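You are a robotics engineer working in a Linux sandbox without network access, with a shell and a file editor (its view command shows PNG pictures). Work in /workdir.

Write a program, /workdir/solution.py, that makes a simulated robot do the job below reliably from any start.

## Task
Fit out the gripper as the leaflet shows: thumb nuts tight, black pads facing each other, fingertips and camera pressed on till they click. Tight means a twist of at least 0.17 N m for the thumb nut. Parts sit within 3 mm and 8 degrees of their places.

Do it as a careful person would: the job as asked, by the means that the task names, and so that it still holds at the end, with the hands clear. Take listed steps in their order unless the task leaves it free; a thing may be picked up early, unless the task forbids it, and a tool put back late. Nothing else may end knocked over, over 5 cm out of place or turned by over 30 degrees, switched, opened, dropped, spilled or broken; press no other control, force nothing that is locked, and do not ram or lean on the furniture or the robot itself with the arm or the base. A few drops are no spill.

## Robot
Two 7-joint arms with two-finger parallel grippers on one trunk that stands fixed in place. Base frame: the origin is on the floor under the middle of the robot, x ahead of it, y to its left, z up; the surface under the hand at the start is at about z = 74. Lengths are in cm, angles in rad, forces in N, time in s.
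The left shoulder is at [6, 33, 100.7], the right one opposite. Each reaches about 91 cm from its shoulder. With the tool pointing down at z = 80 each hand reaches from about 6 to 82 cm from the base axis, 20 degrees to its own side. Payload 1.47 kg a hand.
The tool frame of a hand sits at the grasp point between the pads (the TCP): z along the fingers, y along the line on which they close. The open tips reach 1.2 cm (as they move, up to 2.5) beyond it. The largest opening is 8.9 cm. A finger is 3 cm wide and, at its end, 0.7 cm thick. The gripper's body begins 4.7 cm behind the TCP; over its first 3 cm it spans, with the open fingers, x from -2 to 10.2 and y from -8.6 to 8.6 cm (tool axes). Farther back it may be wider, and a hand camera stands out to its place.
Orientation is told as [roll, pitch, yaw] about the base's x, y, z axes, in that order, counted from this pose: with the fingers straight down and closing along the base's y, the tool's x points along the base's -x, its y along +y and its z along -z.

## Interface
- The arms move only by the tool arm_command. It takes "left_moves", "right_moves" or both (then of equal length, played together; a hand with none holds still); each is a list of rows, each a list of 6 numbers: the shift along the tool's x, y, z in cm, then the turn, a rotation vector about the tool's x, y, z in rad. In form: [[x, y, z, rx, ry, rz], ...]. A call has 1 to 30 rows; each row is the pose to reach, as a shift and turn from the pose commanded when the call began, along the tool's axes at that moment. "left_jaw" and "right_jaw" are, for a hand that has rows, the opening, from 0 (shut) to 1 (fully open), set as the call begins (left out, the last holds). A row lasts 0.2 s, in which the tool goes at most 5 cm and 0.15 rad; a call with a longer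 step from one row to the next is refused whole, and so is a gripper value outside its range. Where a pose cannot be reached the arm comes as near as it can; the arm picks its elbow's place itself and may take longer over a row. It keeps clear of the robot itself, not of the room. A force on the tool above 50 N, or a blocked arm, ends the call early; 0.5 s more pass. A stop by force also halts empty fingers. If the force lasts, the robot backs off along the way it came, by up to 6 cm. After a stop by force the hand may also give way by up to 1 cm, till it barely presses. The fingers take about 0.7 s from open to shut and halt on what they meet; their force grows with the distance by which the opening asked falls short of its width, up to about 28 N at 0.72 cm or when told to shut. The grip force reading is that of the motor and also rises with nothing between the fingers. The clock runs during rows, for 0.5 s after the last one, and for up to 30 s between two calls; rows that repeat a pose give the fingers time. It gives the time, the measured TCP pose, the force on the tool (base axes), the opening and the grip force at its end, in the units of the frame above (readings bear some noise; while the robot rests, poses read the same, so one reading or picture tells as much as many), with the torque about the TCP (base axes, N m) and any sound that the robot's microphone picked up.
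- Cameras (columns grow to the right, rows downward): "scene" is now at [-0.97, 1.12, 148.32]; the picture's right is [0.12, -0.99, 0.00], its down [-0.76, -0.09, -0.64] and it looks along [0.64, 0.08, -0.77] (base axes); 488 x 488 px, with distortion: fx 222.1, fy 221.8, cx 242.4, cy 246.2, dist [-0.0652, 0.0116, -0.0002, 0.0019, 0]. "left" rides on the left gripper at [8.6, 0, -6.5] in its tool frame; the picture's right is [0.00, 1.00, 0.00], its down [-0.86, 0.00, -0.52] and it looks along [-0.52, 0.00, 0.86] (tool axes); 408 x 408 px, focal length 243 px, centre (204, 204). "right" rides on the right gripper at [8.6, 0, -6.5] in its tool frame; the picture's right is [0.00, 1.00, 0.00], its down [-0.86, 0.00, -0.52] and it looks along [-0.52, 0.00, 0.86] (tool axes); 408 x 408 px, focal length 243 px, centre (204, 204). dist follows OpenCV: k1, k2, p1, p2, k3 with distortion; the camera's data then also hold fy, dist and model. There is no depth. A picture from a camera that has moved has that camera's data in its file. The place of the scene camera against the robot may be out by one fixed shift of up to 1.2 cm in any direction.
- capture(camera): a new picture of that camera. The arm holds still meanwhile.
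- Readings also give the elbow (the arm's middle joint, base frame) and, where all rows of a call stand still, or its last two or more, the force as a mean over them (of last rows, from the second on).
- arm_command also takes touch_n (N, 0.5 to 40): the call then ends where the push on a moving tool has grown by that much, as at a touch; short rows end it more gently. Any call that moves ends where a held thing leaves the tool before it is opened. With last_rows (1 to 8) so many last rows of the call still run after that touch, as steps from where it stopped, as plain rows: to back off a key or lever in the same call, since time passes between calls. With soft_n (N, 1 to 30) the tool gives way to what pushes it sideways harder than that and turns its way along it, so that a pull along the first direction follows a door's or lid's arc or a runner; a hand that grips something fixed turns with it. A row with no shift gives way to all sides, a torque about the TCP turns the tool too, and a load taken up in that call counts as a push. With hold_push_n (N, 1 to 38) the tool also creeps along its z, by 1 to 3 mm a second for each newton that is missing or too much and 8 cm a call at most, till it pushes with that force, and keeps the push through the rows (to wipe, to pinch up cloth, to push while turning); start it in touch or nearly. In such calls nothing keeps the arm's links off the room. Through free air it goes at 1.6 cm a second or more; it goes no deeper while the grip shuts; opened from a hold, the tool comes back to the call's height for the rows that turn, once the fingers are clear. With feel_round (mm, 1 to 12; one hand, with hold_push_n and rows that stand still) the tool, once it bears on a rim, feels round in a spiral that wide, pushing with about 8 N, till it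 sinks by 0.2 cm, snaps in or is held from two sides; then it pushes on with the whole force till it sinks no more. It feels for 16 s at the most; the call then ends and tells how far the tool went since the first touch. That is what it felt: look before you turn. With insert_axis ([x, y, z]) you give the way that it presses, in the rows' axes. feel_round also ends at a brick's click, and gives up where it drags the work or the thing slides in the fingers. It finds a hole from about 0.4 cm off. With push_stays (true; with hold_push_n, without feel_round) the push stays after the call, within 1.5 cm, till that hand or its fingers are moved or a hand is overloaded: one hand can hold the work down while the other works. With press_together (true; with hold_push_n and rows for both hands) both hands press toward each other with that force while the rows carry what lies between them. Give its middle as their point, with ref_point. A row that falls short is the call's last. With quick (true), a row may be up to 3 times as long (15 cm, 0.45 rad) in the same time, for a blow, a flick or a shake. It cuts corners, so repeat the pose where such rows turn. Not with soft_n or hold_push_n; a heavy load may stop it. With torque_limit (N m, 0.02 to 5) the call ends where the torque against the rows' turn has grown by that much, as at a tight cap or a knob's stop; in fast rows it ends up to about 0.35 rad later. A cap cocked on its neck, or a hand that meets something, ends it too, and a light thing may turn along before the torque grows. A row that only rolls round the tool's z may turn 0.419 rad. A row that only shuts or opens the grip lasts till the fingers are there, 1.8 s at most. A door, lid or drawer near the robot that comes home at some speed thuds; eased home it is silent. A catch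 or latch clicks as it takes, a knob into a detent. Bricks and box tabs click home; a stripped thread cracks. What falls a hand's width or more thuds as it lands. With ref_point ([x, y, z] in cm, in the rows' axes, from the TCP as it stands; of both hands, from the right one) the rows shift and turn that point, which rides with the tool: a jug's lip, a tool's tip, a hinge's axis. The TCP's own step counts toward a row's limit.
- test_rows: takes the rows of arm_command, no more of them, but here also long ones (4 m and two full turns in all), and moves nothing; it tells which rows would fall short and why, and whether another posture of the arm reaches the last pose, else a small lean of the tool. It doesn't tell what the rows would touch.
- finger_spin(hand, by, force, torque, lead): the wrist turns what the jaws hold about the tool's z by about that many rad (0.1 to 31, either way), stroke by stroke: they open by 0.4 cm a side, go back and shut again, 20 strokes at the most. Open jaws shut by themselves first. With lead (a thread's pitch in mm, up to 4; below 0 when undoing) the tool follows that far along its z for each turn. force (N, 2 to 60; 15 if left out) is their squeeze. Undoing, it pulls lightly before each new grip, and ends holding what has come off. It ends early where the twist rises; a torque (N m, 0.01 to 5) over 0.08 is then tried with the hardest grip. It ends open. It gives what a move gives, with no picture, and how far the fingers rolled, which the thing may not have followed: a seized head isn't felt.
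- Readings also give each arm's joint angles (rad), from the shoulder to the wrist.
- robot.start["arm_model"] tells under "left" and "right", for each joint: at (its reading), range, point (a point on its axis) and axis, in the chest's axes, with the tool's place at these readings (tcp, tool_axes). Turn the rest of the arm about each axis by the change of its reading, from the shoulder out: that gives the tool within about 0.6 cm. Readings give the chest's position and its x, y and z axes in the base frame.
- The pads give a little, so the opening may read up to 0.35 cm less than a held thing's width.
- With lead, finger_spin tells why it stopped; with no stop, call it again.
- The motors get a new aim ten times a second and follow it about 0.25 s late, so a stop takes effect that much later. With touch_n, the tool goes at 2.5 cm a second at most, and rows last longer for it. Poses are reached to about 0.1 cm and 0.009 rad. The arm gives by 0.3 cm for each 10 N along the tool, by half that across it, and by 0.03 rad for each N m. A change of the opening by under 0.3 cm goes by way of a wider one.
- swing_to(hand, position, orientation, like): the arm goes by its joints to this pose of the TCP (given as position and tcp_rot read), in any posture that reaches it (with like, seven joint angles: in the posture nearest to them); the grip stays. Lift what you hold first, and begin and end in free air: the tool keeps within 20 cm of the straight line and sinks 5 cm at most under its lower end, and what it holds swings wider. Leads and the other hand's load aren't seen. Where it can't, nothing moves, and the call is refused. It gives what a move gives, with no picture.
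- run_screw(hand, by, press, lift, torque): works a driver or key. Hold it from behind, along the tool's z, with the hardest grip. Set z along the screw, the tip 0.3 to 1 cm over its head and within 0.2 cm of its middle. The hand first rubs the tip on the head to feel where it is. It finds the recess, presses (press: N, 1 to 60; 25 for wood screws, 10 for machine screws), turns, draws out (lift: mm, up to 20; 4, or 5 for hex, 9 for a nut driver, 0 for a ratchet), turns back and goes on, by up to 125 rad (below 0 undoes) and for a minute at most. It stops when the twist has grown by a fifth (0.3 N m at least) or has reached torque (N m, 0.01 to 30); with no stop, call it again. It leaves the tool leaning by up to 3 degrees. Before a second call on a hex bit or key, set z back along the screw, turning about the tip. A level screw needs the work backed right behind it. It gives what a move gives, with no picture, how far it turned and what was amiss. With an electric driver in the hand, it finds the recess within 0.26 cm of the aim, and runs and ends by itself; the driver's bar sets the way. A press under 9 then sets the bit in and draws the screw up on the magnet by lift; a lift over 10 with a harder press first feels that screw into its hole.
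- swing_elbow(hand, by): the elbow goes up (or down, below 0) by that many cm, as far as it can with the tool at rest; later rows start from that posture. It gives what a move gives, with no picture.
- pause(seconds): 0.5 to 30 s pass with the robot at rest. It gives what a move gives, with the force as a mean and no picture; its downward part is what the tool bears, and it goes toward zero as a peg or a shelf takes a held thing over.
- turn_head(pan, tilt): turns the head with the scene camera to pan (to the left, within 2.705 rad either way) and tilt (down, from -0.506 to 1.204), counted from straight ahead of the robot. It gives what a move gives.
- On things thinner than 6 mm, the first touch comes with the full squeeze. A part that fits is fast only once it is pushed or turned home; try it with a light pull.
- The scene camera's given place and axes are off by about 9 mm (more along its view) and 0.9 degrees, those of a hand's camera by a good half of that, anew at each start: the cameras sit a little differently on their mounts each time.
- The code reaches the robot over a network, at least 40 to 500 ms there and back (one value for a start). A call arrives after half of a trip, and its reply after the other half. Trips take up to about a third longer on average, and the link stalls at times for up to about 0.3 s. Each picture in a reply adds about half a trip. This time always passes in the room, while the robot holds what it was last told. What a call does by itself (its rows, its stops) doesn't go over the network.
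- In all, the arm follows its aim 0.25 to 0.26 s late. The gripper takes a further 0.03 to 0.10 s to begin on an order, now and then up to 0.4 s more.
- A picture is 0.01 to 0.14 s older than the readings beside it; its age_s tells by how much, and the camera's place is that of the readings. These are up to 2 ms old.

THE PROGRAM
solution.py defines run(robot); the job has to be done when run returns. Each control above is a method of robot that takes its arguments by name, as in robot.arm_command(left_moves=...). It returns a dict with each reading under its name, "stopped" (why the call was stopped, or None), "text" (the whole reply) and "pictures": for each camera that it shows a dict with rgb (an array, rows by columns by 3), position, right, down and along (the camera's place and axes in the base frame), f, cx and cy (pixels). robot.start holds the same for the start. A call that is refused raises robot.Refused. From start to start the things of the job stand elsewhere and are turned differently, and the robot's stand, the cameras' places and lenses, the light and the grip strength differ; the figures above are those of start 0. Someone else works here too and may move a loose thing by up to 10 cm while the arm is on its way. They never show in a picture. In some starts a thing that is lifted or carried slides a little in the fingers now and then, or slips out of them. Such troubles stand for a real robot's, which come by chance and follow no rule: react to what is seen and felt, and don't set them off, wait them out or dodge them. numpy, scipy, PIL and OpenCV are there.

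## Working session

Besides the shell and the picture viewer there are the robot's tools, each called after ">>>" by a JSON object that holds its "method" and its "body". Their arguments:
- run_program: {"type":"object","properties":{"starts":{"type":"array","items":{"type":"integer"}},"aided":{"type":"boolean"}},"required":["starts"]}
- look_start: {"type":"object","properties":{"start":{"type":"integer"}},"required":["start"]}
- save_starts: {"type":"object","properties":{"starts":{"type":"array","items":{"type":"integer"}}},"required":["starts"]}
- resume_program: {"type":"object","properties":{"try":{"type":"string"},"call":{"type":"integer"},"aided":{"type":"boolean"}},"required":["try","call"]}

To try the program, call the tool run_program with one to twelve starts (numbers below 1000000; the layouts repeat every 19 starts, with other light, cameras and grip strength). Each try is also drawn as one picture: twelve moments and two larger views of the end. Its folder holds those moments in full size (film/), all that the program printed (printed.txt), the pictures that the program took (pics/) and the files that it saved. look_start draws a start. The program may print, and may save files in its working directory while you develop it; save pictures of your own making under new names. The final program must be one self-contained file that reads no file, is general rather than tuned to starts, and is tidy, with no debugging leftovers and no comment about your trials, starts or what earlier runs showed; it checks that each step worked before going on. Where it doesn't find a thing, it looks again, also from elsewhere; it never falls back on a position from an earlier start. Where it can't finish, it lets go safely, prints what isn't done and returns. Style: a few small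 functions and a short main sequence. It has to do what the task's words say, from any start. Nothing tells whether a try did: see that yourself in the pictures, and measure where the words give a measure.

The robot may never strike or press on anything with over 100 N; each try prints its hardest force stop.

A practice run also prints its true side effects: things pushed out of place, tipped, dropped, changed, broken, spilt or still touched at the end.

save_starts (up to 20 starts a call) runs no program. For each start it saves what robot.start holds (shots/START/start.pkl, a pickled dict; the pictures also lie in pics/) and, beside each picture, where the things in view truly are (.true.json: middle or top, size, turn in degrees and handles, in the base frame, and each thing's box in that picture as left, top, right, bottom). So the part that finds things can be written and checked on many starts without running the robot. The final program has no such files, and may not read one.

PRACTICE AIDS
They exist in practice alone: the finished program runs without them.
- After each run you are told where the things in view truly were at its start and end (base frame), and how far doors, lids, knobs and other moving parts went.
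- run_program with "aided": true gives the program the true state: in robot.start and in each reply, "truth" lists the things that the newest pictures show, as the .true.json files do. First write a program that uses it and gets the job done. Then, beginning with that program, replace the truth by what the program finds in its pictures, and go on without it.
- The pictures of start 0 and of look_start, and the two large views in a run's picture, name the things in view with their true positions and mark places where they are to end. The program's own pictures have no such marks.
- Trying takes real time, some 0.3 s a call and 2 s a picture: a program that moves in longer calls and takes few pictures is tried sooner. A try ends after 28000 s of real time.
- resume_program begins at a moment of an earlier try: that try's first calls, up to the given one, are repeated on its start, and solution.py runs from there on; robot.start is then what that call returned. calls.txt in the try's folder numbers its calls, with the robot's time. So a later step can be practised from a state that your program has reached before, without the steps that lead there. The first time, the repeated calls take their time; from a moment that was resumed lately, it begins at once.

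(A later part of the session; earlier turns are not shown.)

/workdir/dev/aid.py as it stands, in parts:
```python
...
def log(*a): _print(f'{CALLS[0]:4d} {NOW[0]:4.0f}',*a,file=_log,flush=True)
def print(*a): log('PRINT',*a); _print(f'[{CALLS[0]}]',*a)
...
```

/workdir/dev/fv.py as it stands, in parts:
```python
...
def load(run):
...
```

```bash
cd /workdir; ls runs/024_start57 runs/024_start61 runs/024_start61/pics | head -80; cat dev/lib.py dev/fv.py dev/t12.py dev/par.sh
```

```text
runs/024_start57:
calls.txt
film
film.png
fits.pkl
log.pkl
log.txt
pics
printed.txt
solution.py
state_114.pkl
state_140.pkl
state_168.pkl
state_197.pkl
state_244.pkl
state_294.pkl
state_469.pkl
state_615.pkl
state_649.pkl
state_696.pkl
state_90.pkl
state_91.pkl
views.pkl

runs/024_start61:
calls.txt
film
film.png
fits.pkl
log.pkl
log.txt
pics
printed.txt
solution.py
state_116.pkl
state_138.pkl
state_139.pkl
state_197.pkl
state_253.pkl
state_300.pkl
state_360.pkl
state_377.pkl
state_392.pkl
state_393.pkl
state_412.pkl
state_424.pkl
state_439.pkl
state_440.pkl
state_456.pkl
state_470.pkl
state_483.pkl
views.pkl

runs/024_start61/pics:
000_left.json
000_left.png
000_right.json
000_right.png
000_scene.json
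000_scene.png
008_right.json
008_right.png
016_left.json
016_left.png
019_left.json
019_left.png
024_left.json
024_left.png
029_right.json
029_right.png
041_right.json
041_right.png
044_right.json
044_right.png
050_right.json
050_right.png
054_right.json
054_right.png
060_right.json
060_right.png
# offline: load the sources, fake hands and views from saved pictures
import glob,json,pickle,sys,time,os
for f in sorted(glob.glob('/workdir/src/[0-9]*.py')): exec(compile(open(f).read(),f,'exec'),globals())
np.set_printoptions(suppress=True,precision=3,linewidth=200)
class FakeRobot:
    def __init__(s,start=0): s.start=pickle.load(open(f'/workdir/shots/{start}/start.pkl','rb'))
def load_view(hand,f,width=8.87):
    j=json.load(open(f[:-4]+'.json')); j['rgb']=cv2.imread(f)[...,::-1].copy(); hand.width=width
    v=View(hand,j); v.file=f; v.rgb=j["rgb"].astype(np.float32)/255; return v
def draw(v,things,z=2,crop=None,others=(),at=None,gamma=1):
    im=cv2.resize((v.rgb**gamma*255).astype(np.uint8),None,fx=z,fy=z,interpolation=cv2.INTER_CUBIC); alluv=[]
    for t in things:
        P,uv,n=v.outline(t,others,2.5); alluv.append(uv)
        for u in (uv+.5)*z-.5: cv2.circle(im,(int(round(u[0]*16)),int(round(u[1]*16))),10,(0,255,255),-1,cv2.LINE_AA,4)
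    if crop:
        c=(v.project(things[0].middle if at is None else at))*z
        im=cv2.getRectSubPix(im,(crop,crop),tuple(float(x) for x in np.clip(c,0,408*z)))
    return np.ascontiguousarray(im[::-1,::-1])
def save(ims,cols,f='/workdir/tmp/a.png'):
    ims=list(ims)
    while len(ims)%cols: ims.append(ims[0]*0)
    cv2.imwrite(f,np.vstack([np.hstack(ims[i:i+cols]) for i in range(0,len(ims),cols)])[...,::-1])
JOINTS=[False]
class Kin(FakeRobot):
    """kinematic stand-in"""
    class Refused(Exception): pass
    def __init__(s,start):
        super().__init__(start); s.state={k:v for k,v in s.start.items() if k not in('pictures','arm_model')}; s.h={n:Hand(s,n) for n in('left','right')}; s.T={n:h.at for n,h in s.h.items()}; s.rows=0; s.calls=0
    def fk(s,n,joints):
        m=s.h[n].model; T=np.eye(4); pts=[]
        for point,axis,turn in zip(m["point"],m["axis"],joints-m["at"]): pts.append(apply(T,point)); T=T@pose(point,np.multiply(axis,turn))@inv(pose(point))
        return T,np.array(pts)+[0,0,100.7]
    def track(s,n,j,T):
        if not hasattr(s,'T0'): s.T0={m:inv(s.fk(m,s.h[m].joints)[0])@pose((0,0,-100.7))@s.h[m].at for m in s.h}; s.stat={m:dict(ey=99,j1=0,j7=0,j3=0,j5=0,j6=-9,j6m=9,j4=9,err=0,swings=0) for m in s.h}
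        for _ in range(4):
            C=pose((0,0,100.7))@s.fk(n,j)[0]@s.T0[n]; tw=np.r_[T[:3,3]-C[:3,3],turn_of(T@inv(C))]; d=np.linalg.pinv(s.h[n].jacobian(j))@tw; j=j+d/max(1,np.abs(d).max()/.25)
        st=s.stat[n]; st['ey']=min(st['ey'],s.fk(n,j)[1][3,1]); st['err']=max(st['err'],np.linalg.norm(tw[:3])); st['j4']=min(st['j4'],j[3]); st['j6']=max(st['j6'],j[5]); st['j6m']=min(st['j6m'],j[5])
        for k,i in (('j1',0),('j3',2),('j5',4),('j7',6)): st[k]=max(st[k],abs(j[i]))
        s.state[n+'_joint angles']=j; return j
    def swing_to(s,hand,position,orientation,like):
        s.track(hand,np.array(like),s.T[hand]); s.stat[hand]['swings']+=1; s.state.update(text='',stopped=None); return dict(s.state)
    def arm_command(s,**k):
        s.calls+=1
        for n in s.T:
            if n+'_moves' in k:
                if JOINTS[0]:
                    for r in k[n+'_moves']: s.track(n,np.array(s.state[n+'_joint angles']),s.T[n]@pose(r[:3],r[3:]))
                r=k[n+'_moves'][-1]; s.rows+=len(k[n+'_moves']); s.T[n]=T=s.T[n]@pose(r[:3],r[3:])
                s.state[n+'_position']=T[:3,3]; s.state[n+'_tcp_rot']=Rotation.from_matrix((T@DOWN)[:3,:3]).as_euler('xyz')
                if not JOINTS[0]: s.state[n+'_joint angles']=[0]*6+[s.h[n].posture(T)[1]*s.h[n].side]
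            if n+'_jaw' in k: s.state[n+'_gripper_width']=k[n+'_jaw']*OPEN
        s.state.update(text='',stopped=None); return dict(s.state)
    def capture(s,camera):
        C=s.T[camera]@MOUNT
        return dict(pictures={camera:dict(position=C[:3,3],right=C[:3,0],down=C[:3,1],along=C[:3,2],f=243,cx=204,cy=204,rgb=np.full((408,408,3),100,np.uint8))})
_aid=open('/workdir/dev/aid.py').read(); exec(_aid[:_aid.index('CALLS=[0]; LOG')]); CALLS=[0]
STANDS=pickle.load(open('/workdir/tmp/stands.pkl','rb'))
def truth_of(s):
    out=[]
    for c in ('scene','left','right'):
        for t in json.load(open(f'/workdir/shots/{s}/pics/000_{c}.true.json'))['things']:
            if not any(t['name']==o['name'] and t['centre']==o['centre'] for o in out): out.append(t)
    return out
def kin_world(s):
    if not JOINTS[0]: Hand.tuck_elbow=lambda s:None; Hand.steady_rows=lambda s,p:min(25,len(p))
    w=World(Kin(s)); sx,sy=STANDS[s]['x'],STANDS[s]['y']
    w.things=[Thing(STAND,flat(sx,sy,74),True),Thing(LEAFLET,pose((81,sy,74),(0,.524,0)),True),Thing(WALL,flat(0,sy-60,74),True)]+[x for x in map(from_truth,truth_of(s)) if x]
    return w
exec([l for l in _aid.split('\n') if l.startswith('def describe')][0])
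def load_state(f):
    s=int(f.split('start')[1].split('/')[0])%19; return restore(Kin(s),pickle.load(open(f,'rb')))
# fv.py run fit-ids... : draw the logged fits
from lib import *
def load(run):
    run=glob.glob(f'/workdir/runs/{run}')[0]; F=pickle.load(open(run+'/fits.pkl','rb')); V=pickle.load(open(run+'/views.pkl','rb'))
    files=sorted((f for f in glob.glob(run+'/pics/*.png') if '/000_' not in f),key=lambda f:int(os.path.basename(f).split('_')[0])); R=FakeRobot(0)
    st=sorted(glob.glob(run+'/state_*.pkl')); H={n:Hand(R,n) for n in('left','right')}
    if st:
        for h,s in zip(H.values(),pickle.load(open(st[0],'rb'))['hands']): h.mount,h.offsets,h.table_tint=s['mount'],s['offsets'],s['tint']
    def view(i,camera=None,tool=None):
        v=load_view(H[V[i]['hand']],files[i],V[i]['width']); v.index=i
        if camera is not None: v.camera,v.tool=camera,tool; v.eye,v.inward=camera[:3,3],inv(camera)
        return v
    def get(k):
        f=F[k]; return Thing(KINDS[f['kind']],f['T']),[view(*x) for x in f['views'] if x[0]>=0],[Thing(KINDS[n],T) for n,T in f['others']]
    return F,V,view,get
if __name__=='__main__':
    ims=[]; z=int(os.environ.get('Z',2))
    for a in sys.argv[1:]:
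        if '_' in a: F,V,view,get=load(a); continue
        t,vs,o=get(int(a))
        for v in vs[-int(os.environ.get('N',1)):]: ims.append(draw(v,[t],z,400,o))
    save(ims,min(4,len(ims)))
# offline: whole job with the kinematic robot and perfect sight
from t6 import *
import builtins
OUT=[]
def confirm(w,t,v): return t.T
def see_hold(w,h): h.held.T=h.at@inv(h.hold)
def fit(*a,**k): return 1
def held_at(w,h): h.held.T=h.at@inv(h.hold); return h.held.T
import lib
def patch():
    g=vars(lib); g.update(confirm=confirm,see_hold=see_hold,fit=fit,held_at=held_at)
    def insert(w,h,s,seat):
        goal=g['hover'](w,h,s,seat); h.slide(goal@h.hold); held_at(w,h); return goal
    def check_seat(w,h,t,goal): t.T,t.fixed=goal,True
    def set_down(w,h,goal,o):
        travel(w,h,raised(goal,3)@h.hold); h.slide(goal@h.hold); held_at(w,h); let_go(h,o); OUT.append('(shift)')
    _pick=g['pick']
    def pick(w,p):
        OUT.append(f"{p.thing.kind.name.split()[-1][-3:]} {p.hand.name[0]}{p.cost:.0f}({np.degrees(np.linalg.norm(spin_and_lean(p.start@p.grasp)[1])):.0f}/{np.degrees(np.linalg.norm(spin_and_lean(p.goal@p.grasp)[1])):.0f})"+(f"t{p.turn}" if p.turn else '')); W[0]=p.width; _pick(w,p)
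    _jaws=Hand.jaws
    Hand.jaws=lambda s,w:_jaws(s,W[0] if w<W[0] else w)
    def find_lost(w):
        if w.lost: raise Stuck('lost')
    g.update(insert=insert,check_seat=check_seat,set_down=set_down,pick=pick,tighten=lambda *a:True,find_lost=find_lost,print=lambda *a:OUT.append(' '.join(map(str,a))))
W=[0]
def world_of(s):
    w=real_world(s); w.walls=[w.things.pop()]; w.fitted=[w.things[0]]; w.outline=np.float32([(30,-55),(110,-55),(110,60),(30,60)])
    park(w,w.hands[0]); park(w,w.hands[1]); return w
if __name__=='__main__':
  patch(); JOINTS[0]=True
  for s in map(int,sys.argv[1:]):
    w=world_of(s); OUT.clear(); t0=time.time()
    try:
        things=w.things; w.things=things[:2]
        for h in w.hands: overview(w,h)
        for h in w.hands[::-1]: round_the_stand(w,h,things[0])
        w.things=things
        persist(w,clear_the_way); OUT.append('|')
        for kind,support,seat in STEPS: persist(w,fit_part,kind,w.fitted[support],seat)
        finish(w)
    except (Stuck,Trouble) as e: OUT.append('STUCK '+str(e))
    builtins.print(s,' '.join(OUT)[:420],'\n      ',' '.join(n[0]+':'+','.join(f'{k}={v:.1f}' for k,v in st.items() if dict(ey=n=='right',j1=v>2,j3=v>.7,j5=v>2,j7=v>2.95,j6=v>2.9,j6m=v<-1.5,j4=v<.3,err=v>.1,swings=1)[k]) for n,st in w.robot.stat.items()),'wall-gap %.1f'%(w.robot.stat['right']['ey']-w.things[0].T[1,3]+62-12.5),flush=True)
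#!/bin/bash
# par.sh script : run over 19 layouts on 2 cores
export OMP_NUM_THREADS=1 OPENBLAS_NUM_THREADS=1
cd /workdir; python3 $1 0 2 4 6 8 10 12 14 16 18 > tmp/p0.txt 2>&1 & python3 $1 1 3 5 7 9 11 13 15 17 > tmp/p1.txt 2>&1; wait; cat tmp/p0.txt tmp/p1.txt
```

View /workdir/start0/pics/000_scene.png

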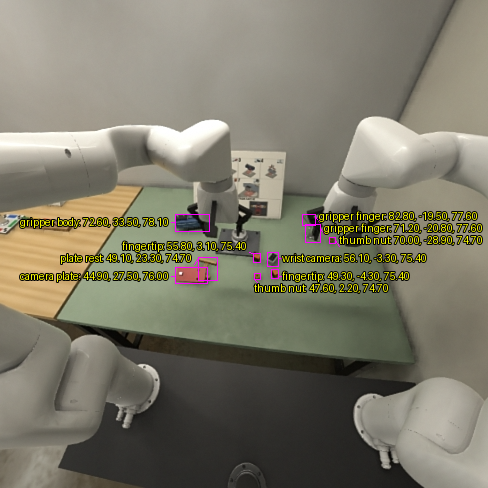

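```bash
cd /workdir/runs; for s in 57 58 59 60 61 62 63 64 65 71; do echo "=== $s"; grep -E "PRINT|left the tool|TRUTH|END" 024_start$s/log.txt | cut -c1-170 | awk '!seen[substr($0,11,60)]++' | head -14; done
```

```text
=== 57
  91  164 PRINT shift camera plate
 113  192   TRUTH camera plate [36.2, 9.8, 74.8] yaw -159.0 tilt 0 off 1.1
 168  280 PRINT shift gripper finger
 468  836   TRUTH thumb nut [66.9, 17.8, 86.9] yaw 81.0 tilt 0 off 0.6
 600 1133   TRUTH thumb nut [66.7, 5.2, 86.9] yaw 116.0 tilt 0 off 0.7
 734 1351 END
=== 58
=== 59
  99  174 PRINT shift camera plate
 427  782   TRUTH thumb nut [71.9, 12.8, 86.9] yaw -149.0 tilt 0 off 0.6
 443  808 PRINT Trying again: the thumb nut is not where it was
 450  818   TRUTH thumb nut [76.2, -15.7, 74.7] yaw 12.0 tilt 0 off 31.2
 580 1045 PRINT Trying again: there is no room to grip the thumb nut this way
 581 1046 PRINT shift thumb nut
 594 1066 PRINT Trying again: the thumb nut did not come between the fingers
 600 1074   TRUTH thumb nut [70.6, -11.9, 74.7] yaw 1.0 tilt 0 off 27.5
 625 1120   TRUTH thumb nut [72.1, 0.2, 89.3] yaw 52.0 tilt 5 off 0.4
 631 1125 PRINT Trying again: the thumb nut sits badly in the fingers
 646 1147   TRUTH thumb nut [48.1, 12.3, 74.7] yaw 62.0 tilt 0 off 0.8
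 884 1611   TRUTH thumb nut [71.7, 0.2, 86.9] yaw 60.0 tilt 0 off 0.6
 934 1686 PRINT shift fingertip
 992 1777 PRINT Trying again: the fingertip sits badly in the fingers
=== 60
 121  259 PRINT shift fingertip
 302  630    swing_: stopped (left hand): the held thing left the tool;  F [0.8, 0.2, 1.2] Tz 0.01 w 3.0
 307  637   TRUTH thumb nut [61.0, 22.5, 75.2] yaw 103.0 tilt 90 off 17.7
 307  637   TRUTH plate rest [58.9, 24.3, 74.7] yaw -86.0 tilt 0 off 0.7
 307  637 PRINT Trying again: the thumb nut slipped out of the fingers
 337  707 PRINT Trying again: the thumb nut did not come between the fingers
 342  718   TRUTH thumb nut [77.7, 18.2, 74.7] yaw -34.0 tilt 0 off 17.2
 496 1120   TRUTH thumb nut [66.9, 12.8, 86.9] yaw -72.0 tilt 0 off 0.7
 497 1122 PRINT shift thumb nut
 497 1122 PRINT Trying again: the thumb nut cannot be gripped where it seems to lie
 648 1544 PRINT Stopped: a step failed too often. Not fitted: thumb nut, fingertip, fingertip, wrist camera
 649 1552 END
=== 61
 116  219 PRINT shift thumb nut
 184  354 PRINT Trying again: the camera plate does not go on
 189  363   TRUTH camera plate [40.1, 32.1, 78.1] yaw -4.0 tilt 10 off 0.4
 196  373   TRUTH camera plate [39.9, 32.1, 74.8] yaw -3.0 tilt 0 off 1.0
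 287  509   TRUTH camera plate [64.0, 11.5, 83.1] yaw -90.0 tilt 12 off 0.9
 287  509 PRINT Trying again: the camera plate sits badly in the fingers
 375  654    arm_co: row 1 (left hand): the held thing left the tool;  F [0.0, -0.4, 0.3] Tz 0.02 w 3.55
 376  654   TRUTH camera plate [63.9, 11.5, 79.8] yaw -90.0 tilt 8 off 2.3
 376  654 PRINT Trying again: the camera plate slipped out of the fingers
 392  682 PRINT shift camera plate
 392  682 PRINT Trying again: the camera plate cannot be gripped where it seems to lie
 423  737 PRINT Trying again: the left hand was stopped on its way
 469  819    arm_co: row 2 (left hand): the held thing left the tool;  F [0.5, -0.5, -0.3] Tz -0.04 w 3.56
 483  844 PRINT Stopped: a step failed too often. Not fitted: camera plate, gripper body, gripper finger, gripper finger, thumb nut, thumb nut, fingertip, fingertip, wris
=== 62
 114  192 PRINT shift wrist camera
 150  288 PRINT Trying again: the camera plate did not come between the fingers
 157  298   TRUTH camera plate [45.3, 23.5, 74.8] yaw 75.0 tilt 0 off 99.0
 230  422 PRINT Trying again: the gripper finger is not where it was
 246  449   TRUTH gripper finger [58.6, -15.2, 77.6] yaw 40.0 tilt 0 off 14.3
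 601 1154   TRUTH thumb nut [66.8, 17.8, 86.9] yaw -103.0 tilt 0 off 0.6
 603 1165 PRINT Trying again: the right hand has no free way
 614 1243 PRINT Stopped: a step failed too often. Not fitted: thumb nut, fingertip, fingertip, wrist camera
 615 1251 END
=== 63
 114  219 PRINT shift thumb nut
 154  303   TRUTH thumb nut [36.0, 16.0, 74.7] yaw -164.0 tilt 0 off 0.5
 380  798   TRUTH thumb nut [66.8, 12.8, 86.9] yaw 69.0 tilt 0 off 0.5
 572 1222   TRUTH thumb nut [66.7, 0.2, 86.9] yaw -11.0 tilt 0 off 0.5
 616 1297 PRINT shift fingertip
 669 1391   TRUTH fingertip [66.8, 5.7, 93.7] yaw -91.0 tilt 24 off 1.1
 678 1405 PRINT Trying again: the left hand has no free way
 690 1427   TRUTH fingertip [37.0, 17.4, 74.9] yaw 155.0 tilt 90 off 1.4
 690 1427 PRINT Trying again: the fingertip is not where it was
 861 1913 PRINT Stopped: a fingertip was not found. Not fitted: fingertip, wrist camera
 872 1942 END
=== 64
=== 65
 123  214    arm_co: row 11 (left hand): the held thing left the tool;  F [-0.4, 1.3, 0.3] Tz 0.02 w 2.99
 123  214 PRINT Trying again: the left hand was stopped on its way
 123  214 PRINT Trying again: the gripper body slipped out of the fingers
 129  224   TRUTH gripper body [69.3, 21.5, 76.7] yaw 70.0 tilt 88 off 99.0
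 137  242 PRINT shift gripper body
 137  242 PRINT Trying again: the gripper body cannot be gripped where it seems to lie
 273  520 PRINT Stopped: a step failed too often. Not fitted: gripper body, gripper finger, gripper finger, thumb nut, thumb nut, fingertip, fingertip, wrist camera
 274  524 END
=== 71
  89  173 PRINT shift fingertip
 164  313 PRINT shift gripper body
 187  360   TRUTH gripper body [42.0, 29.4, 78.1] yaw 179.0 tilt 0 off 0.9
 187  360 PRINT Trying again: the gripper body is not where it was
 344  662 PRINT Trying again: there is no room to grip the thumb nut this way
 349  673   TRUTH thumb nut [53.1, 5.6, 74.7] yaw -113.0 tilt 0 off 0.6
 353  679 PRINT shift thumb nut
 353  679 PRINT Trying again: the thumb nut cannot be gripped where it seems to lie
 359  691   TRUTH thumb nut [50.7, 13.4, 74.7] yaw 80.0 tilt 0 off 0.6
 508 1011 PRINT Stopped: a step failed too often. Not fitted: thumb nut, thumb nut, fingertip, fingertip, wrist camera
 521 1032 END
```

```bash
cd /workdir/runs; cut -c1-200 024_start61/log.txt | sed -n 1,90p
```

```text
  38   40   find stand 9 1.08 ('#0', array([64.2, 11.7, 77.1]), array([-0., -0., -0.]))
  38   40   find leaflet 9 1.24 ('#1', array([95.4,  9.7, 83.3]), array([ 0.  ,  0.52, -0.  ]))
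  78  103   find stand 17 0.95 ('#2', array([64.9, 11.7, 77.1]), array([-0.  , -0.  , -0.01]))
  78  103   cal 0.78 [66.851 11.472 74.048] [-0.    -0.    -0.001]
  78  103   cal 0.62 [62.335 11.465 74.166] [-0.     0.     3.141]
  78  103   find leaflet 17 1.01 ('#3', array([95.7,  9.7, 83.5]), array([-0.  ,  0.52,  0.  ]))
  91  141   find leaflet 20 1.26 ('#4', array([95.7,  9.3, 83.4]), array([-0.  ,  0.52,  0.  ]))
  91  141   find gripper body 20 1.38 ('#5', array([50.7,  8.5, 78.1]), array([-0.  , -0.  ,  1.92]))
  91  141   find camera plate 20 1.25 ('#6', array([60.5, 28.8, 76.2]), array([-0.  , -0.02, -1.39]))
  91  141   find plate rest 20 1.04 ('#7', array([61.2, 27.7, 74.7]), array([-0.  , -0.  ,  0.43]))
 103  170   find plate rest 23 1.03 ('#8', array([61.2, 27.6, 74.7]), array([ 0.  ,  0.  , -2.71]))
 103  170   find wrist camera 23 1.45 ('#9', array([61.5, -4.2, 75.4]), array([ 0.  , -0.  , -1.28]))
 103  170   find fingertip 23 1.14 ('#10', array([ 45.4, -18.4,  75.5]), array([-0.  ,  0.  , -1.63]))
 103  170   find fingertip 23 1.08 ('#11', array([73.6, -6.3, 75.4]), array([-0.  , -0.  ,  0.85]))
 115  194   find fingertip 26 1.11 ('#12', array([73.6, -6.3, 75.4]), array([0.  , 0.  , 0.84]))
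 115  194   find thumb nut 26 1.36 ('#13', array([73.2, 20.5, 74.8]), array([-0.  , -0.  , -1.86]))
 115  194   find thumb nut 26 1.34 ('#14', array([53.8, -5.3, 74.8]), array([-0.  , -0.  , -2.42]))
 115  194   find gripper finger 26 1.46 ('#15', array([75.3, 12.2, 77.7]), array([-0., -0.,  0.]))
 115  194   find gripper finger 26 1.15 ('#16', array([ 73.2, -22. ,  77.7]), array([ 0.  , -0.  ,  1.92]))
 116  219 == state 1
 116  219 PRINT shift thumb nut
 116  219  pick thumb nut cost 1.1 left w2.4+1.8 turn 0.0 from [73.2 20.5 74.8] G[-0.   0.   2.8] pick -152/0 place 160/0
 120  258    refit #17 1.16 [ 0.02  0.02 -0.  ] [ 0.  0. -0.]
 123  261    refit #18 1.08 [-0.01 -0.   -0.01] [0. 0. 0.]
 123  261    refit #19 1.24 [-0.  0. -0.] [0. 0. 0.]
 130  272    hold #20 q 0.9 0.9 moved [ 0.   -0.04 -0.02] [-0.004  0.019  0.   ] w 2.4
 132  276    arm_co: row 7 (left hand): touch;  F [0.1, -0.9, -0.3] Tz 0.03 w 2.38
 132  276   let go F [ 0.1 -0.9 -0.3] w 2.38
 137  282    refit #21 1.19 [ 0.02 -0.01 -0.  ] [-0.002  0.004 -0.   ]
 138  283 == state 1
 139  286 == state 1 camera plate
 139  286  pick camera plate cost 1.9 left w5.6+1.8 turn 0 from [60.5 28.8 76.2] G[-1.5  0.   2.4] pick 100/1 place 180/0
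 143  291    refit #22 1.21 [-0.02 -0.01 -0.01] [ 0.007  0.011 -0.   ]
 146  294    refit #23 1.21 [-0.    0.02 -0.01] [0.007 0.008 0.001]
 146  294    refit #24 1.30 [-0.01  0.01 -0.  ] [0.007 0.008 0.001]
 154  308    hold #25 q 0.9 0.9 moved [-0.08 -0.03  0.05] [-0.007 -0.006  0.002] w 5.62
 157  310    hold #26 q 0.85 0.85 moved [-0.01 -0.    0.01] [-0.005 -0.007 -0.001] w 5.62
 159  313    arm_co: row 6 (left hand): touch;  F [0.8, -0.6, -1.9] Tz 0.09 w 5.62
 163  317    hold #27 q 0.32 0.89 moved [-0.11  0.01  0.07] [-0.016 -0.156  0.001] w 5.62
 166  321    hold #28 q 0.82 0.82 moved [-0.   -0.01  0.02] [-0.004 -0.011 -0.002] w 5.62
 169  323    hold #29 q 0.84 0.84 moved [-0.02 -0.01  0.04] [-0.    -0.016 -0.002] w 5.62
 171  326    arm_co: row 4 (left hand): touch;  F [-1.0, 1.0, 1.1] Tz -0.01 w 5.62
 172  330    arm_co: the left tool went since the first touch: [-0.1, 0.05, -0.55] | row 2 (left hand): it sank and bears again, or is held from two sides;  F [0.1, 0.4, 1.4] Tz 0.03 w 5.62
 177  335    hold #30 q 0.28 0.7 moved [-0.09  0.01  0.03] [-0.014 -0.137 -0.001] w 5.62
 180  338    hold #31 q 0.68 0.68 moved [-0.01 -0.    0.02] [-0.003 -0.015 -0.002] w 5.62
 182  341    arm_co: row 5 (left hand): touch;  F [0.4, 0.5, 1.1] Tz -0.08 w 5.62
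 183  352    arm_co: the left tool went since the first touch: [-0.04, 0.05, -0.14] | row 2 (left hand): it sank and bears again, or is held from two sides;  F [0.2, 0.7, -0.8] Tz -0.07 w 5.62
 184  354 PRINT Trying again: the camera plate does not go on
 189  363   TRUTH camera plate [40.1, 32.1, 78.1] yaw -4.0 tilt 10 off 0.4
 189  363    hold #32 q 0.87 0.87 moved [-0.1   0.02  0.11] [-0.003 -0.166  0.007] w 5.62
 191  366    arm_co: row 5 (left hand): touch;  F [-0.8, 0.1, 0.2] Tz -0.02 w 5.62
 191  366   let go F [-0.8  0.1  0.2] w 5.62
 196  373   TRUTH camera plate [39.9, 32.1, 74.8] yaw -3.0 tilt 0 off 1.0
 196  373    refit #33 1.48 [-0.07  0.01 -0.92] [-0.     0.     0.018]
 197  374 == state 1 camera plate
 197  374  pick camera plate cost 4.3 left w5.6+1.8 turn 0 from [39.9 32.1 74.9] G[-1.5  0.   2.4] pick -93/0 place 180/0
 201  379    refit #34 1.32 [-0.01 -0.03 -0.03] [0. 0. 0.]
 204  382    refit #35 1.35 [-0.01 -0.03 -0.07] [ 0.  0. -0.]
 204  382    refit #36 1.44 [-0.01 -0.03 -0.07] [ 0. -0. -0.]
 213  396    hold #37 q 0.88 0.88 moved [ 0.05 -0.03 -0.03] [-0.006 -0.002  0.002] w 5.57
 216  399    hold #38 q 0.87 0.87 moved [-0.01 -0.    0.  ] [-0.004 -0.01   0.   ] w 5.57
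 218  402    arm_co: row 5 (left hand): touch;  F [0.9, 0.3, 1.5] Tz 0.03 w 5.57
 222  406    hold #39 q 0.27 0.88 moved [-0.12  0.    0.14] [-0.011 -0.161 -0.   ] w 5.57
 225  408    hold #40 q 0.84 0.84 moved [ 0.01  0.01 -0.01] [-0.005 -0.007 -0.001] w 5.57
 227  411    arm_co: row 4 (left hand): touch;  F [-0.1, 0.2, 1.4] Tz 0.02 w 5.57
 228  414    arm_co: the left tool went since the first touch: [-0.08, 0.06, -0.53] | row 2 (left hand): it sank and bears again, or is held from two sides;  F [0.0, -0.6, 0.7] Tz -0.01 w 5.57
 232  418    hold #41 q 0.3 0.73 moved [-0.12 -0.    0.11] [ 0.01  -0.149  0.002] w 5.57
 235  421    hold #42 q 0.68 0.68 moved [-0.   -0.    0.01] [-0.004 -0.004 -0.001] w 5.57
 237  424    arm_co: row 4 (left hand): touch;  F [-0.5, 0.9, 0.5] Tz 0.01 w 5.57
 238  430    arm_co: the left tool went since the first touch: [-0.04, 0.01, -0.52] | row 2 (left hand): it sank and bears again, or is held from two sides;  F [1.4, 0.3, 0.9] Tz 0.04 w 5.57
 239  432 PRINT Trying again: the camera plate does not go on
 245  441    hold #43 q 0.86 0.86 moved [-0.12 -0.    0.14] [ 0.002 -0.147 -0.   ] w 5.57
 247  444    arm_co: row 5 (left hand): touch;  F [-0.9, 1.1, 0.4] Tz -0.03 w 5.57
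 247  444   let go F [-0.9  1.1  0.4] w 5.57
 252  451    refit #44 1.48 [-0.06  0.07 -0.82] [-0.005 -0.003 -0.009]
 253  452 == state 1 camera plate
 253  452  pick camera plate cost 4.8 left w5.6+1.8 turn 0 from [39.9 32.  74.8] G[-1.5  0.   2.4] pick 77/0 place 180/0
 257  456    refit #45 1.30 [-0.01 -0.02  0.01] [-0.     0.     0.001]
 260  459    refit #46 1.32 [-0.01 -0.02 -0.  ] [-0.     0.     0.001]
 260  459    refit #47 1.41 [-0.01 -0.02 -0.  ] [-0.     0.     0.001]
 268  472    hold #48 q 0.89 0.89 moved [-0.04 -0.03  0.04] [-0.005 -0.006  0.   ] w 5.59
 271  474    hold #49 q 0.85 0.85 moved [-0.03 -0.    0.03] [-0.008 -0.012 -0.   ] w 5.59
 273  477    arm_co: row 4 (left hand): touch;  F [-1.8, -0.1, 0.6] Tz 0.03 w 5.59
 277  481    hold #50 q 0.84 0.84 moved [-0.03  0.01  0.06] [ 0.    -0.078  0.001] w 5.59
 280  483    hold #51 q 0.77 0.77 moved [-0.   -0.    0.01] [ 0.    -0.007 -0.001] w 5.59
 282  486    arm_co: row 5 (left hand): touch;  F [3.2, -1.7, -7.1] Tz -0.1 w 5.59
 283  503    arm_co: the left tool went since the first touch: [-0.07, 0.1, -0.57] F [0.8, -6.2, 8.2] Tz 0.27 w 5.59
 284  505    arm_co: row 2 (left hand): touch;  F [-1.3, -0.6, -4.2] Tz 0.05 w 5.59
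 287  509   TRUTH camera plate [64.0, 11.5, 83.1] yaw -90.0 tilt 12 off 0.9
 287  509    hold #52 q 0.19 0.68 moved [-0.08 -0.   -0.36] [-0.011 -0.195 -0.006] w 5.59
```

```bash
cd /workdir/runs; cut -c1-200 024_start63/log.txt | sed -n '/^ 6[4-9][0-9]/,$p' | head -60; echo; cut -c1-200 024_start62/log.txt | sed -n '/^ 59[0-9]/,$p' | head -20
```

```text
 640 1343 == state 8 fingertip
 640 1343  pick fingertip cost 3.7 left w2.6+1.8 turn 0 from [ 48.3 -11.7  75.3] G[0.2 0.  3.2] pick 111/10 place 91/10
 654 1366    refit #103 1.07 [-0.14  0.02  0.01] [ 0.    -0.     0.005]
 658 1372    refit #104 1.11 [-0.1  -0.01  0.  ] [ 0.    -0.     0.017]
 658 1372    refit #105 1.18 [-0.11  0.01 -0.  ] [ 0.    -0.     0.003]
 666 1387    hold #106 q 0.47 0.84 moved [ 1.21  0.   -1.04] [-0.003  0.417  0.002] w 2.61
 666 1387    support #107 q=0.69 [-0.17 -0.08 -0.  ] [ 0.     0.    -0.031]
 669 1391   TRUTH fingertip [66.8, 5.7, 93.7] yaw -91.0 tilt 24 off 1.1
 669 1391    hold #108 q 0.33 0.85 moved [-0.39 -0.    0.75] [ 0.002  0.314 -0.   ] w 2.61
 669 1391    support #109 q=0.76 [-0.05 -0.01  0.01] [-0.    -0.    -0.017]
 670 1393    arm_co: left hand out of reach, approached as far as the arm can: row 1 (row 1: the arm is stretched; short by 0.6 cm and 0.105 rad) F [0.1, 0.4, 0.7] Tz 0.0 w 2.61
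 672 1394    hold #110 q 0.84 0.84 moved [-0.01 -0.    0.  ] [-0. -0.  0.] w 2.61
 672 1394    support #111 q=0.78 [ 0.01 -0.    0.  ] [-0. -0.  0.]
 673 1396    arm_co: left hand out of reach, approached as far as the arm can: row 1 (row 1: the arm is stretched; short by 0.6 cm and 0.105 rad) F [-0.3, -0.7, -0.4] Tz 0.03 w 2.61
 675 1398    hold #112 q 0.84 0.84 moved [-0. -0.  0.] [ 0.001  0.    -0.001] w 2.61
 675 1398    support #113 q=0.80 [-0.    0.04  0.  ] [ 0.    -0.    -0.002]
 676 1400    arm_co: left hand out of reach, approached as far as the arm can: row 1 (row 1: the arm is stretched; short by 0.5 cm and 0.105 rad) F [-0.7, -1.3, -0.1] Tz -0.02 w 2.61
 678 1405 PRINT Trying again: the left hand has no free way
 683 1416    hold #114 q 0.87 0.87 moved [ 0.01  0.   -0.  ] [-0.001 -0.002  0.001] w 2.61
 685 1420    arm_co: row 6 (left hand): touch;  F [-0.4, -0.9, 0.0] Tz -0.03 w 2.61
 685 1420   let go F [-0.4 -0.9  0. ] w 2.61
 690 1427   TRUTH fingertip [37.0, 17.4, 74.9] yaw 155.0 tilt 90 off 1.4
 690 1427    refit #115 -0.15 [-0.05  0.02 -0.37] [-0.003 -0.002  0.002]
 690 1427 PRINT Trying again: the fingertip is not where it was
 691 1429 == state 8
 707 1460   find fingertip 3 0.86 ('#116', array([36.9, 17.4, 74.9]), array([ 1.99, -0.43,  1.99]))
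 724 1502   find fingertip 6 0.88 ('#117', array([36.9, 17.4, 74.9]), array([ 1.98, -0.44,  1.98]))
 724 1502   find fingertip 6 0.90 ('#118', array([36.9, 17.4, 75. ]), array([ 1.98, -0.44,  1.98]))
 738 1541   find fingertip 9 0.92 ('#119', array([37. , 17.4, 74.8]), array([ 1.98, -0.44,  1.98]))
 752 1586   find fingertip 12 0.94 ('#120', array([37. , 17.4, 74.8]), array([ 1.98, -0.44,  1.98]))
 766 1634   find fingertip 15 0.94 ('#121', array([37. , 17.4, 74.8]), array([ 1.98, -0.44,  1.98]))
 786 1691   find fingertip 18 0.94 ('#122', array([37. , 17.4, 74.8]), array([ 1.98, -0.44,  1.98]))
 799 1733   find fingertip 21 0.94 ('#123', array([37. , 17.4, 74.8]), array([ 1.98, -0.44,  1.98]))
 813 1776   find fingertip 24 0.94 ('#124', array([37. , 17.4, 74.8]), array([ 1.98, -0.44,  1.98]))
 827 1820   find fingertip 27 0.94 ('#125', array([37. , 17.4, 74.8]), array([ 1.98, -0.44,  1.98]))
 846 1870   find fingertip 30 0.94 ('#126', array([37. , 17.4, 74.8]), array([ 1.98, -0.44,  1.98]))
 861 1913   find fingertip 33 0.94 ('#127', array([37. , 17.4, 74.8]), array([ 1.98, -0.44,  1.98]))
 861 1913 PRINT Stopped: a fingertip was not found. Not fitted: fingertip, wrist camera
 872 1942 END

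 590 1134    arm_co: row 9 (left hand): the torque grew by the amount asked;  F [-1.1, -0.9, 1.8] Tz -0.13 w 2.41
 593 1141    arm_co: row 6 (left hand): the torque grew by the amount asked;  F [-1.0, 0.8, 0.4] Tz 0.01 w 2.35
 596 1147    arm_co: row 6 (left hand): the torque grew by the amount asked;  F [0.7, 2.0, -1.3] Tz -0.02 w 2.37
 596 1147   tight True
 596 1147   let go F [ 0.7  2.  -1.3] w 2.37
 601 1154   TRUTH thumb nut [66.8, 17.8, 86.9] yaw -103.0 tilt 0 off 0.6
 601 1154      seat #88 q=0.51 [66.747 17.779 86.164] [-0.001  0.008  1.842]
 601 1154      seat #89 q=0.56 [66.748 17.79  86.179] [-0.002  0.009  1.842]
 601 1154      seat #90 q=0.25 [66.727 17.771 86.949] [0.002 0.    1.842]
 601 1154      seat #91 q=0.29 [66.698 17.771 87.463] [-0.004 -0.005  1.842]
 601 1154   seated [66.721 17.772 86.178] [0.    0.    1.842]
 602 1155 == state 6 thumb nut
 602 1155  pick thumb nut cost 8.1 right w2.4+0.9 turn 1.2 from [ 46.5 -28.   74.8] G[0.8 0.  3.1] pick 139/20 place -89/20
 603 1165 PRINT Trying again: the right hand has no free way
 604 1167 == state 6 thumb nut
 604 1167  pick thumb nut cost 7.1 right w2.4+0.9 turn 1.2 from [ 46.5 -28.   74.8] G[0.8 0.  3.1] pick 139/20 place -89/20
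 604 1167 PRINT Trying again: the right hand has no free way
 605 1175 == state 6 thumb nut
 605 1175  pick thumb nut cost 7.1 right w2.4+0.9 turn 1.2 from [ 46.5 -28.   74.8] G[0.8 0.  3.1] pick 139/20 place -89/20
 605 1175 PRINT Trying again: the right hand has no free way
```

```bash
cd /workdir/runs; cut -c1-200 024_start59/log.txt | sed -n '/^ 57[0-9]/,/^ 66/p' | head -50; cut -c1-200 024_start59/log.txt | sed -n '/^ 97[0-9]/,/^10[1-2]/p' | head -30
```

```text
 573 1032   find thumb nut 3 1.45 ('#88', array([ 76.2, -15.7,  74.7]), array([-0.  ,  0.  , -2.89]))
 574 1034 == state 6 thumb nut
 574 1034  pick thumb nut cost 6.8 right w2.4+1.8 turn 0.8 from [ 76.2 -15.7  74.7] G[-0.8  0.   3.1] pick -166/20 place -104/20
 577 1042    refit #89 0.87 [0.01 0.   0.01] [-0. -0.  0.]
 580 1045    refit #90 0.75 [ 0.04 -0.01  0.01] [-0. -0.  0.]
 580 1045    refit #91 0.81 [-0.17 -0.1  -0.42] [-0.061  0.098 -0.002]
 580 1045 PRINT Trying again: there is no room to grip the thumb nut this way
 581 1046 == state 6 thumb nut
 581 1046 PRINT shift thumb nut
 581 1046  pick thumb nut cost 5.8 right w2.4+1.8 turn 0.0 from [ 76.1 -15.7  74.2] G[-1.1  0.   3. ] pick -151/3 place -159/10
 585 1051    refit #92 1.08 [0.2  0.09 0.43] [ 0.061 -0.098 -0.   ]
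 588 1054    refit #93 1.04 [0.21 0.13 0.44] [ 0.061 -0.098 -0.   ]
 588 1054    refit #94 1.22 [0.22 0.13 0.44] [ 0.061 -0.098 -0.   ]
 591 1060   let go F [ 0.4  0.6 -0.6] w 0.39
 594 1066 PRINT Trying again: the thumb nut did not come between the fingers
 595 1067 == state 6
 600 1074   TRUTH thumb nut [70.6, -11.9, 74.7] yaw 1.0 tilt 0 off 27.5
 609 1091   find thumb nut 3 1.40 ('#95', array([ 70.5, -11.9,  74.7]), array([ 0. , -0. , -2.7]))
 610 1093 == state 6 thumb nut
 610 1093  pick thumb nut cost 6.8 right w2.4+1.8 turn 0.8 from [ 70.5 -11.9  74.7] G[-0.8  0.   3.1] pick -154/20 place -104/20
 613 1104    refit #96 0.80 [ 0.04 -0.01 -0.02] [0. 0. 0.]
 616 1107    refit #97 0.87 [ 0.04 -0.02 -0.02] [0. 0. 0.]
 616 1107    refit #98 0.89 [-0.13 -0.11 -0.44] [-0.045  0.085 -0.001]
 625 1120   TRUTH thumb nut [72.1, 0.2, 89.3] yaw 52.0 tilt 5 off 0.4
 625 1120    hold #99 q 0.48 0.69 moved [ 0.25  0.01 -0.34] [0.005 0.07  0.002] w 2.41
 625 1120    support #100 q=0.80 [-0.04  0.1  -0.  ] [-0.     0.    -0.033]
 628 1123    hold #101 q 0.65 0.65 moved [ 0.   -0.01 -0.01] [-0.    -0.009 -0.   ] w 2.41
 628 1123    support #102 q=0.79 [ 0.02  0.02 -0.02] [ 0.     0.    -0.002]
 631 1125    hold #103 q 0.59 0.7 moved [-0.06  0.01 -0.32] [ 0.001 -0.347  0.001] w 2.41
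 631 1125    support #104 q=0.71 [-0.03  0.03 -0.01] [ 0.     0.    -0.001]
 631 1125 PRINT Trying again: the thumb nut sits badly in the fingers
 639 1137    hold #105 q 0.68 0.68 moved [-0.01  0.   -0.01] [ 0.001 -0.016  0.001] w 2.41
 641 1140    arm_co: row 6 (right hand): touch;  F [-0.1, -0.8, 0.0] Tz -0.04 w 2.41
 641 1140   let go F [-0.1 -0.8  0. ] w 2.41
 646 1147   TRUTH thumb nut [48.1, 12.3, 74.7] yaw 62.0 tilt 0 off 0.8
 646 1147    refit #106 0.36 [ 0.09  0.4  -0.74] [ 0.    -0.001  0.   ]
 646 1147 PRINT Trying again: the thumb nut is not where it was
 647 1148 == state 6
 673 1188   find thumb nut 3 1.25 ('#107', array([48.1, 12.3, 74.7]), array([ 0.  , -0.  ,  2.23]))
 674 1191 == state 6 thumb nut
 674 1191  pick thumb nut cost 6.8 right w2.4+1.8 turn 0.8 from [48.1 12.3 74.7] G[0.8 0.  3.1] pick -127/20 place -106/20
 691 1222    refit #108 1.18 [-0.12 -0.15 -0.48] [-0.05   0.081  0.001]
 694 1225    refit #109 1.22 [ 0.05 -0.03  0.  ] [-0. -0.  0.]
 694 1225    refit #110 1.33 [ 0.05 -0.04  0.  ] [-0. -0.  0.]
 703 1240    hold #111 q 0.63 0.63 moved [0.01 0.02 0.  ] [ 0.001 -0.     0.   ] w 2.35
 703 1240    support #112 q=0.89 [ 0.01 -0.01 -0.  ] [0.    0.    0.001]
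 706 1242    hold #113 q 0.54 0.65 moved [ 0.16 -0.   -0.12] [ 0.003  0.035 -0.   ] w 2.35
 706 1242    support #114 q=0.84 [ 0.01 -0.01 -0.  ] [ 0.     0.    -0.001]
 709 1245    hold #115 q 0.7 0.7 moved [ 0.01 -0.01 -0.  ] [0.001 0.007 0.   ] w 2.35
 709 1245    support #116 q=0.85 [ 0.   -0.02 -0.  ] [0.    0.    0.001]
```

```bash
cd /workdir/runs; grep -h -A3 "let go" 024_start*/log.txt 023_start*/log.txt | grep refit | cut -c1-120; python3 - <<'E'
import pickle
L=pickle.load(open('/workdir/runs/024_start59/log.pkl','rb'))
for i in range(637,644):
    n,k,r=L[i]; print(i+1,n,{a:(len(b),[round(x,2) for x in b[-1]]) if 'moves' in a else b for a,b in k.items()},r.get('right_position'),r.get('right_force'),r.get('time'))
print(L[640][2]['text'][:600])
L=pickle.load(open('/workdir/runs/024_start61/log.pkl','rb'))
for i in range(188,193):
    n,k,r=L[i]; print(i+1,n,{a:(len(b),[round(x,2) for x in b[-1]]) if 'moves' in a else b for a,b in k.items()},r.get('left_position'),r.get('left_force'),r.get('time'))
for s,c in ((65,118),(65,119),(65,120),(65,121),(65,122),(65,123)):
    n,k,r=pickle.load(open(f'/workdir/runs/024_start{s}/log.pkl','rb'))[c-1]; print(s,c,n,{a:(len(b),[round(x,2) for x in b[-1]]) if 'moves' in a else b for a,b in k.items()},r.get('left_position'),r.get('left_force'),r.get('left_gripper_width'),r.get('time'),r.get('heard'))
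print(r['text'][:500], r['stopped'])
E
```

```text
 113  192    refit #19 1.34 [-0.02 -0.03 -1.25] [-0.056  0.312 -0.021]
 196  329    refit #42 1.31 [-0.04 -0.03 -0.01] [-0.002  0.002 -0.007]
 120  209    refit #19 1.41 [0.06 0.02 0.04] [ 0.004 -0.001  0.   ]
 646 1147    refit #106 0.36 [ 0.09  0.4  -0.74] [ 0.    -0.001  0.   ]
 966 1741    refit #148 1.06 [-0.01 -0.04 -0.08] [-0.001 -0.001 -0.001]
1007 1802    refit #155 0.69 [-0.21  0.51 -0.85] [0.002 0.003 0.021]
1146 2029    refit #173 0.76 [ 0.34 -0.12  0.03] [-0.    -0.006 -0.009]
1171 2064    refit #178 0.48 [ 0.19 -0.22  0.11] [-0.09  -0.082  0.015]
 150  338    refit #22 1.09 [ 0.07  0.12 -0.06] [ 0.005 -0.001  0.004]
 137  282    refit #21 1.19 [ 0.02 -0.01 -0.  ] [-0.002  0.004 -0.   ]
 196  373    refit #33 1.48 [-0.07  0.01 -0.92] [-0.     0.     0.018]
 252  451    refit #44 1.48 [-0.06  0.07 -0.82] [-0.005 -0.003 -0.009]
 299  527    refit #54 1.46 [-0.07  0.08 -0.91] [ 0.003 -0.001 -0.023]
 359  627    refit #66 1.48 [-0.03 -0.   -0.21] [-0.     0.004  0.002]
 135  257    refit #20 1.23 [-0.    0.03  0.01] [ 0.003  0.002 -0.   ]
 137  268    refit #20 1.23 [-0.16 -0.1  -0.45] [-0.067  0.066 -0.001]
 639 1341    refit #102 1.23 [0.08 0.17 0.07] [ 0.     0.001 -0.001]
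 690 1427    refit #115 -0.15 [-0.05  0.02 -0.37] [-0.003 -0.002  0.002]
 125  242    refit #18 1.13 [-0.02 -0.04 -0.01] [-0.004 -0.001 -0.001]
 187  360    refit #32 0.40 [ 0.07 -0.03 -0.48] [-0.001 -0.002 -0.   ]
 220  300    refit #36 1.45 [-0.06  0.01 -0.06] [ 0.002 -0.001  0.006]
638 arm_command {'right_moves': (1, [-0.0, -0.0, 0.0, 0.0, 0.0, -0.0])} [47.84, 10.47, 79.17] [-0.9, 0.6, -0.8] 1137.1
639 capture {'camera': 'right'} None None None
640 arm_command {'right_moves': (1, [-0.63, -0.01, 0.81, -0.0, 0.02, -0.0])} [47.86, 10.55, 78.15] [0.5, 0.0, -0.9] 1138.4
641 arm_command {'touch_n': 3, 'right_moves': (9, [-1.94, -0.03, 2.55, 0.0, -0.0, 0.0])} [47.91, 10.55, 76.91] [-0.1, -0.8, 0.0] 1140.3
642 arm_command {'right_moves': (1, [-0.0, -0.0, 0.0, 0.0, -0.0, -0.0])} [47.9, 10.57, 76.9] [-0.6, -0.4, 0.4] 1141.3
643 arm_command {'right_moves': (1, [-0.0, -0.0, 0.0, 0.0, -0.0, -0.0]), 'right_jaw': 0.47356580427446565} [47.9, 10.57, 76.9] [-0.2, 0.1, -0.1] 1142.4
644 arm_command {'touch_n': 12, 'right_moves': (4, [-0.0, 0.0, -6.5, 0.0, -0.0, 0.0])} [47.58, 6.67, 82.03] [0.1, 0.3, -0.7] 1145.8
time: 1140.3
left_position: [34.94, 32.69, 101.89]
left_tcp_rot: [-0.002, 0.003, 2.637]
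left_force: [-0.6, -0.1, -0.4]
left_torque: [-0.01, 0.01, 0.02]
left_gripper_width: 4.15
left_finger_force: 0.0
left_joint angles: [-0.086, -0.663, 0.073, 2.468, 0.047, 1.332, -0.543]
left_elbow: [-7.6, 31.37, 126.86]
right_position: [47.91, 10.55, 76.91]
right_tcp_rot: [0.009, 0.651, -1.634]
right_force: [-0.1, -0.8, 0.0]
right_torque: [0.02, 0.0, -0.04]
right_gripper_width: 2.41
right_finger_force: 27.9
right_joint angles: [0.679, 0.588, 0.08, 1.955, 1.328, 0.398, -1.979]
right_elbow: [21.83, -19.84, 122.
189 capture {'camera': 'left'} None None None
190 arm_command {'left_moves': (2, [-0.67, 0.05, 1.04, 0.0, 0.17, -0.01])} [40.15, 32.62, 77.81] [-0.1, 0.7, -1.8] 364.6
191 arm_command {'touch_n': 3, 'left_moves': (9, [-1.57, 0.16, 2.78, -0.0, -0.0, -0.0])} [40.11, 32.75, 76.82] [-0.8, 0.1, 0.2] 366.3
192 arm_command {'left_moves': (1, [0.0, 0.0, 0.0, -0.0, -0.0, -0.0])} [40.11, 32.75, 76.82] [-0.1, 1.1, 0.7] 367.2
193 arm_command {'left_moves': (1, [0.0, 0.0, 0.0, -0.0, -0.0, -0.0]), 'left_jaw': 0.8346456692913385} [40.11, 32.75, 76.82] [-0.1, -0.6, -0.6] 368.4
65 118 capture {'camera': 'left'} None None None None None
65 119 arm_command {'left_moves': (1, [-0.07, -0.01, 1.47, 0.0, -0.0, -0.0])} [75.52, 19.0, 83.53] [0.4, 0.1, -0.2] 6.82 204.1 None
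65 120 arm_command {'touch_n': 6, 'left_moves': (3, [0.0, -0.0, 5.0, -0.0, 0.0, -0.0])} [76.38, 21.49, 79.26] [-0.1, -0.4, 0.3] 6.82 206.9 None
65 121 arm_command {'left_moves': (1, [0.0, -0.0, -0.0, -0.0, 0.0, -0.0]), 'left_jaw': 0.3374578177727784} [76.39, 21.48, 79.25] [0.8, -0.5, 0.4] 4.98 208.2 None
65 122 arm_command {'left_moves': (3, [1.6, -0.0, -2.77, -0.0, -0.0, -0.0])} [76.35, 21.43, 82.39] [-0.2, -0.2, -5.0] 4.98 209.5 None
65 123 arm_command {'left_moves': (13, [-7.06, 0.95, -8.38, -0.46, -0.37, 1.41])} [74.73, 14.19, 85.2] [-0.4, 1.3, 0.3] 2.99 214.1 None
time: 214.1
left_position: [74.73, 14.19, 85.2]
left_tcp_rot: [-0.095, 0.129, -2.943]
left_force: [-0.4, 1.3, 0.3]
left_torque: [-0.03, 0.01, 0.02]
left_gripper_width: 2.99
left_finger_force: 0.0
left_joint angles: [0.021, 1.058, 0.641, 0.904, -0.73, 1.293, 0.775]
left_elbow: [33.45, 29.28, 111.24]
right_position: [34.98, -32.82, 101.88]
right_tcp_rot: [-0.002, 0.0, 1.426]
right_force: [0.2, -0.1, 0.0]
right_torque: [0.0, 0.0, 0.02]
right_gripper_width: 8.9
right_finger_force: 0.1
right_joint an stopped in row 11 (left hand): the held thing left the tool; the commanded pose is now the measured one
```

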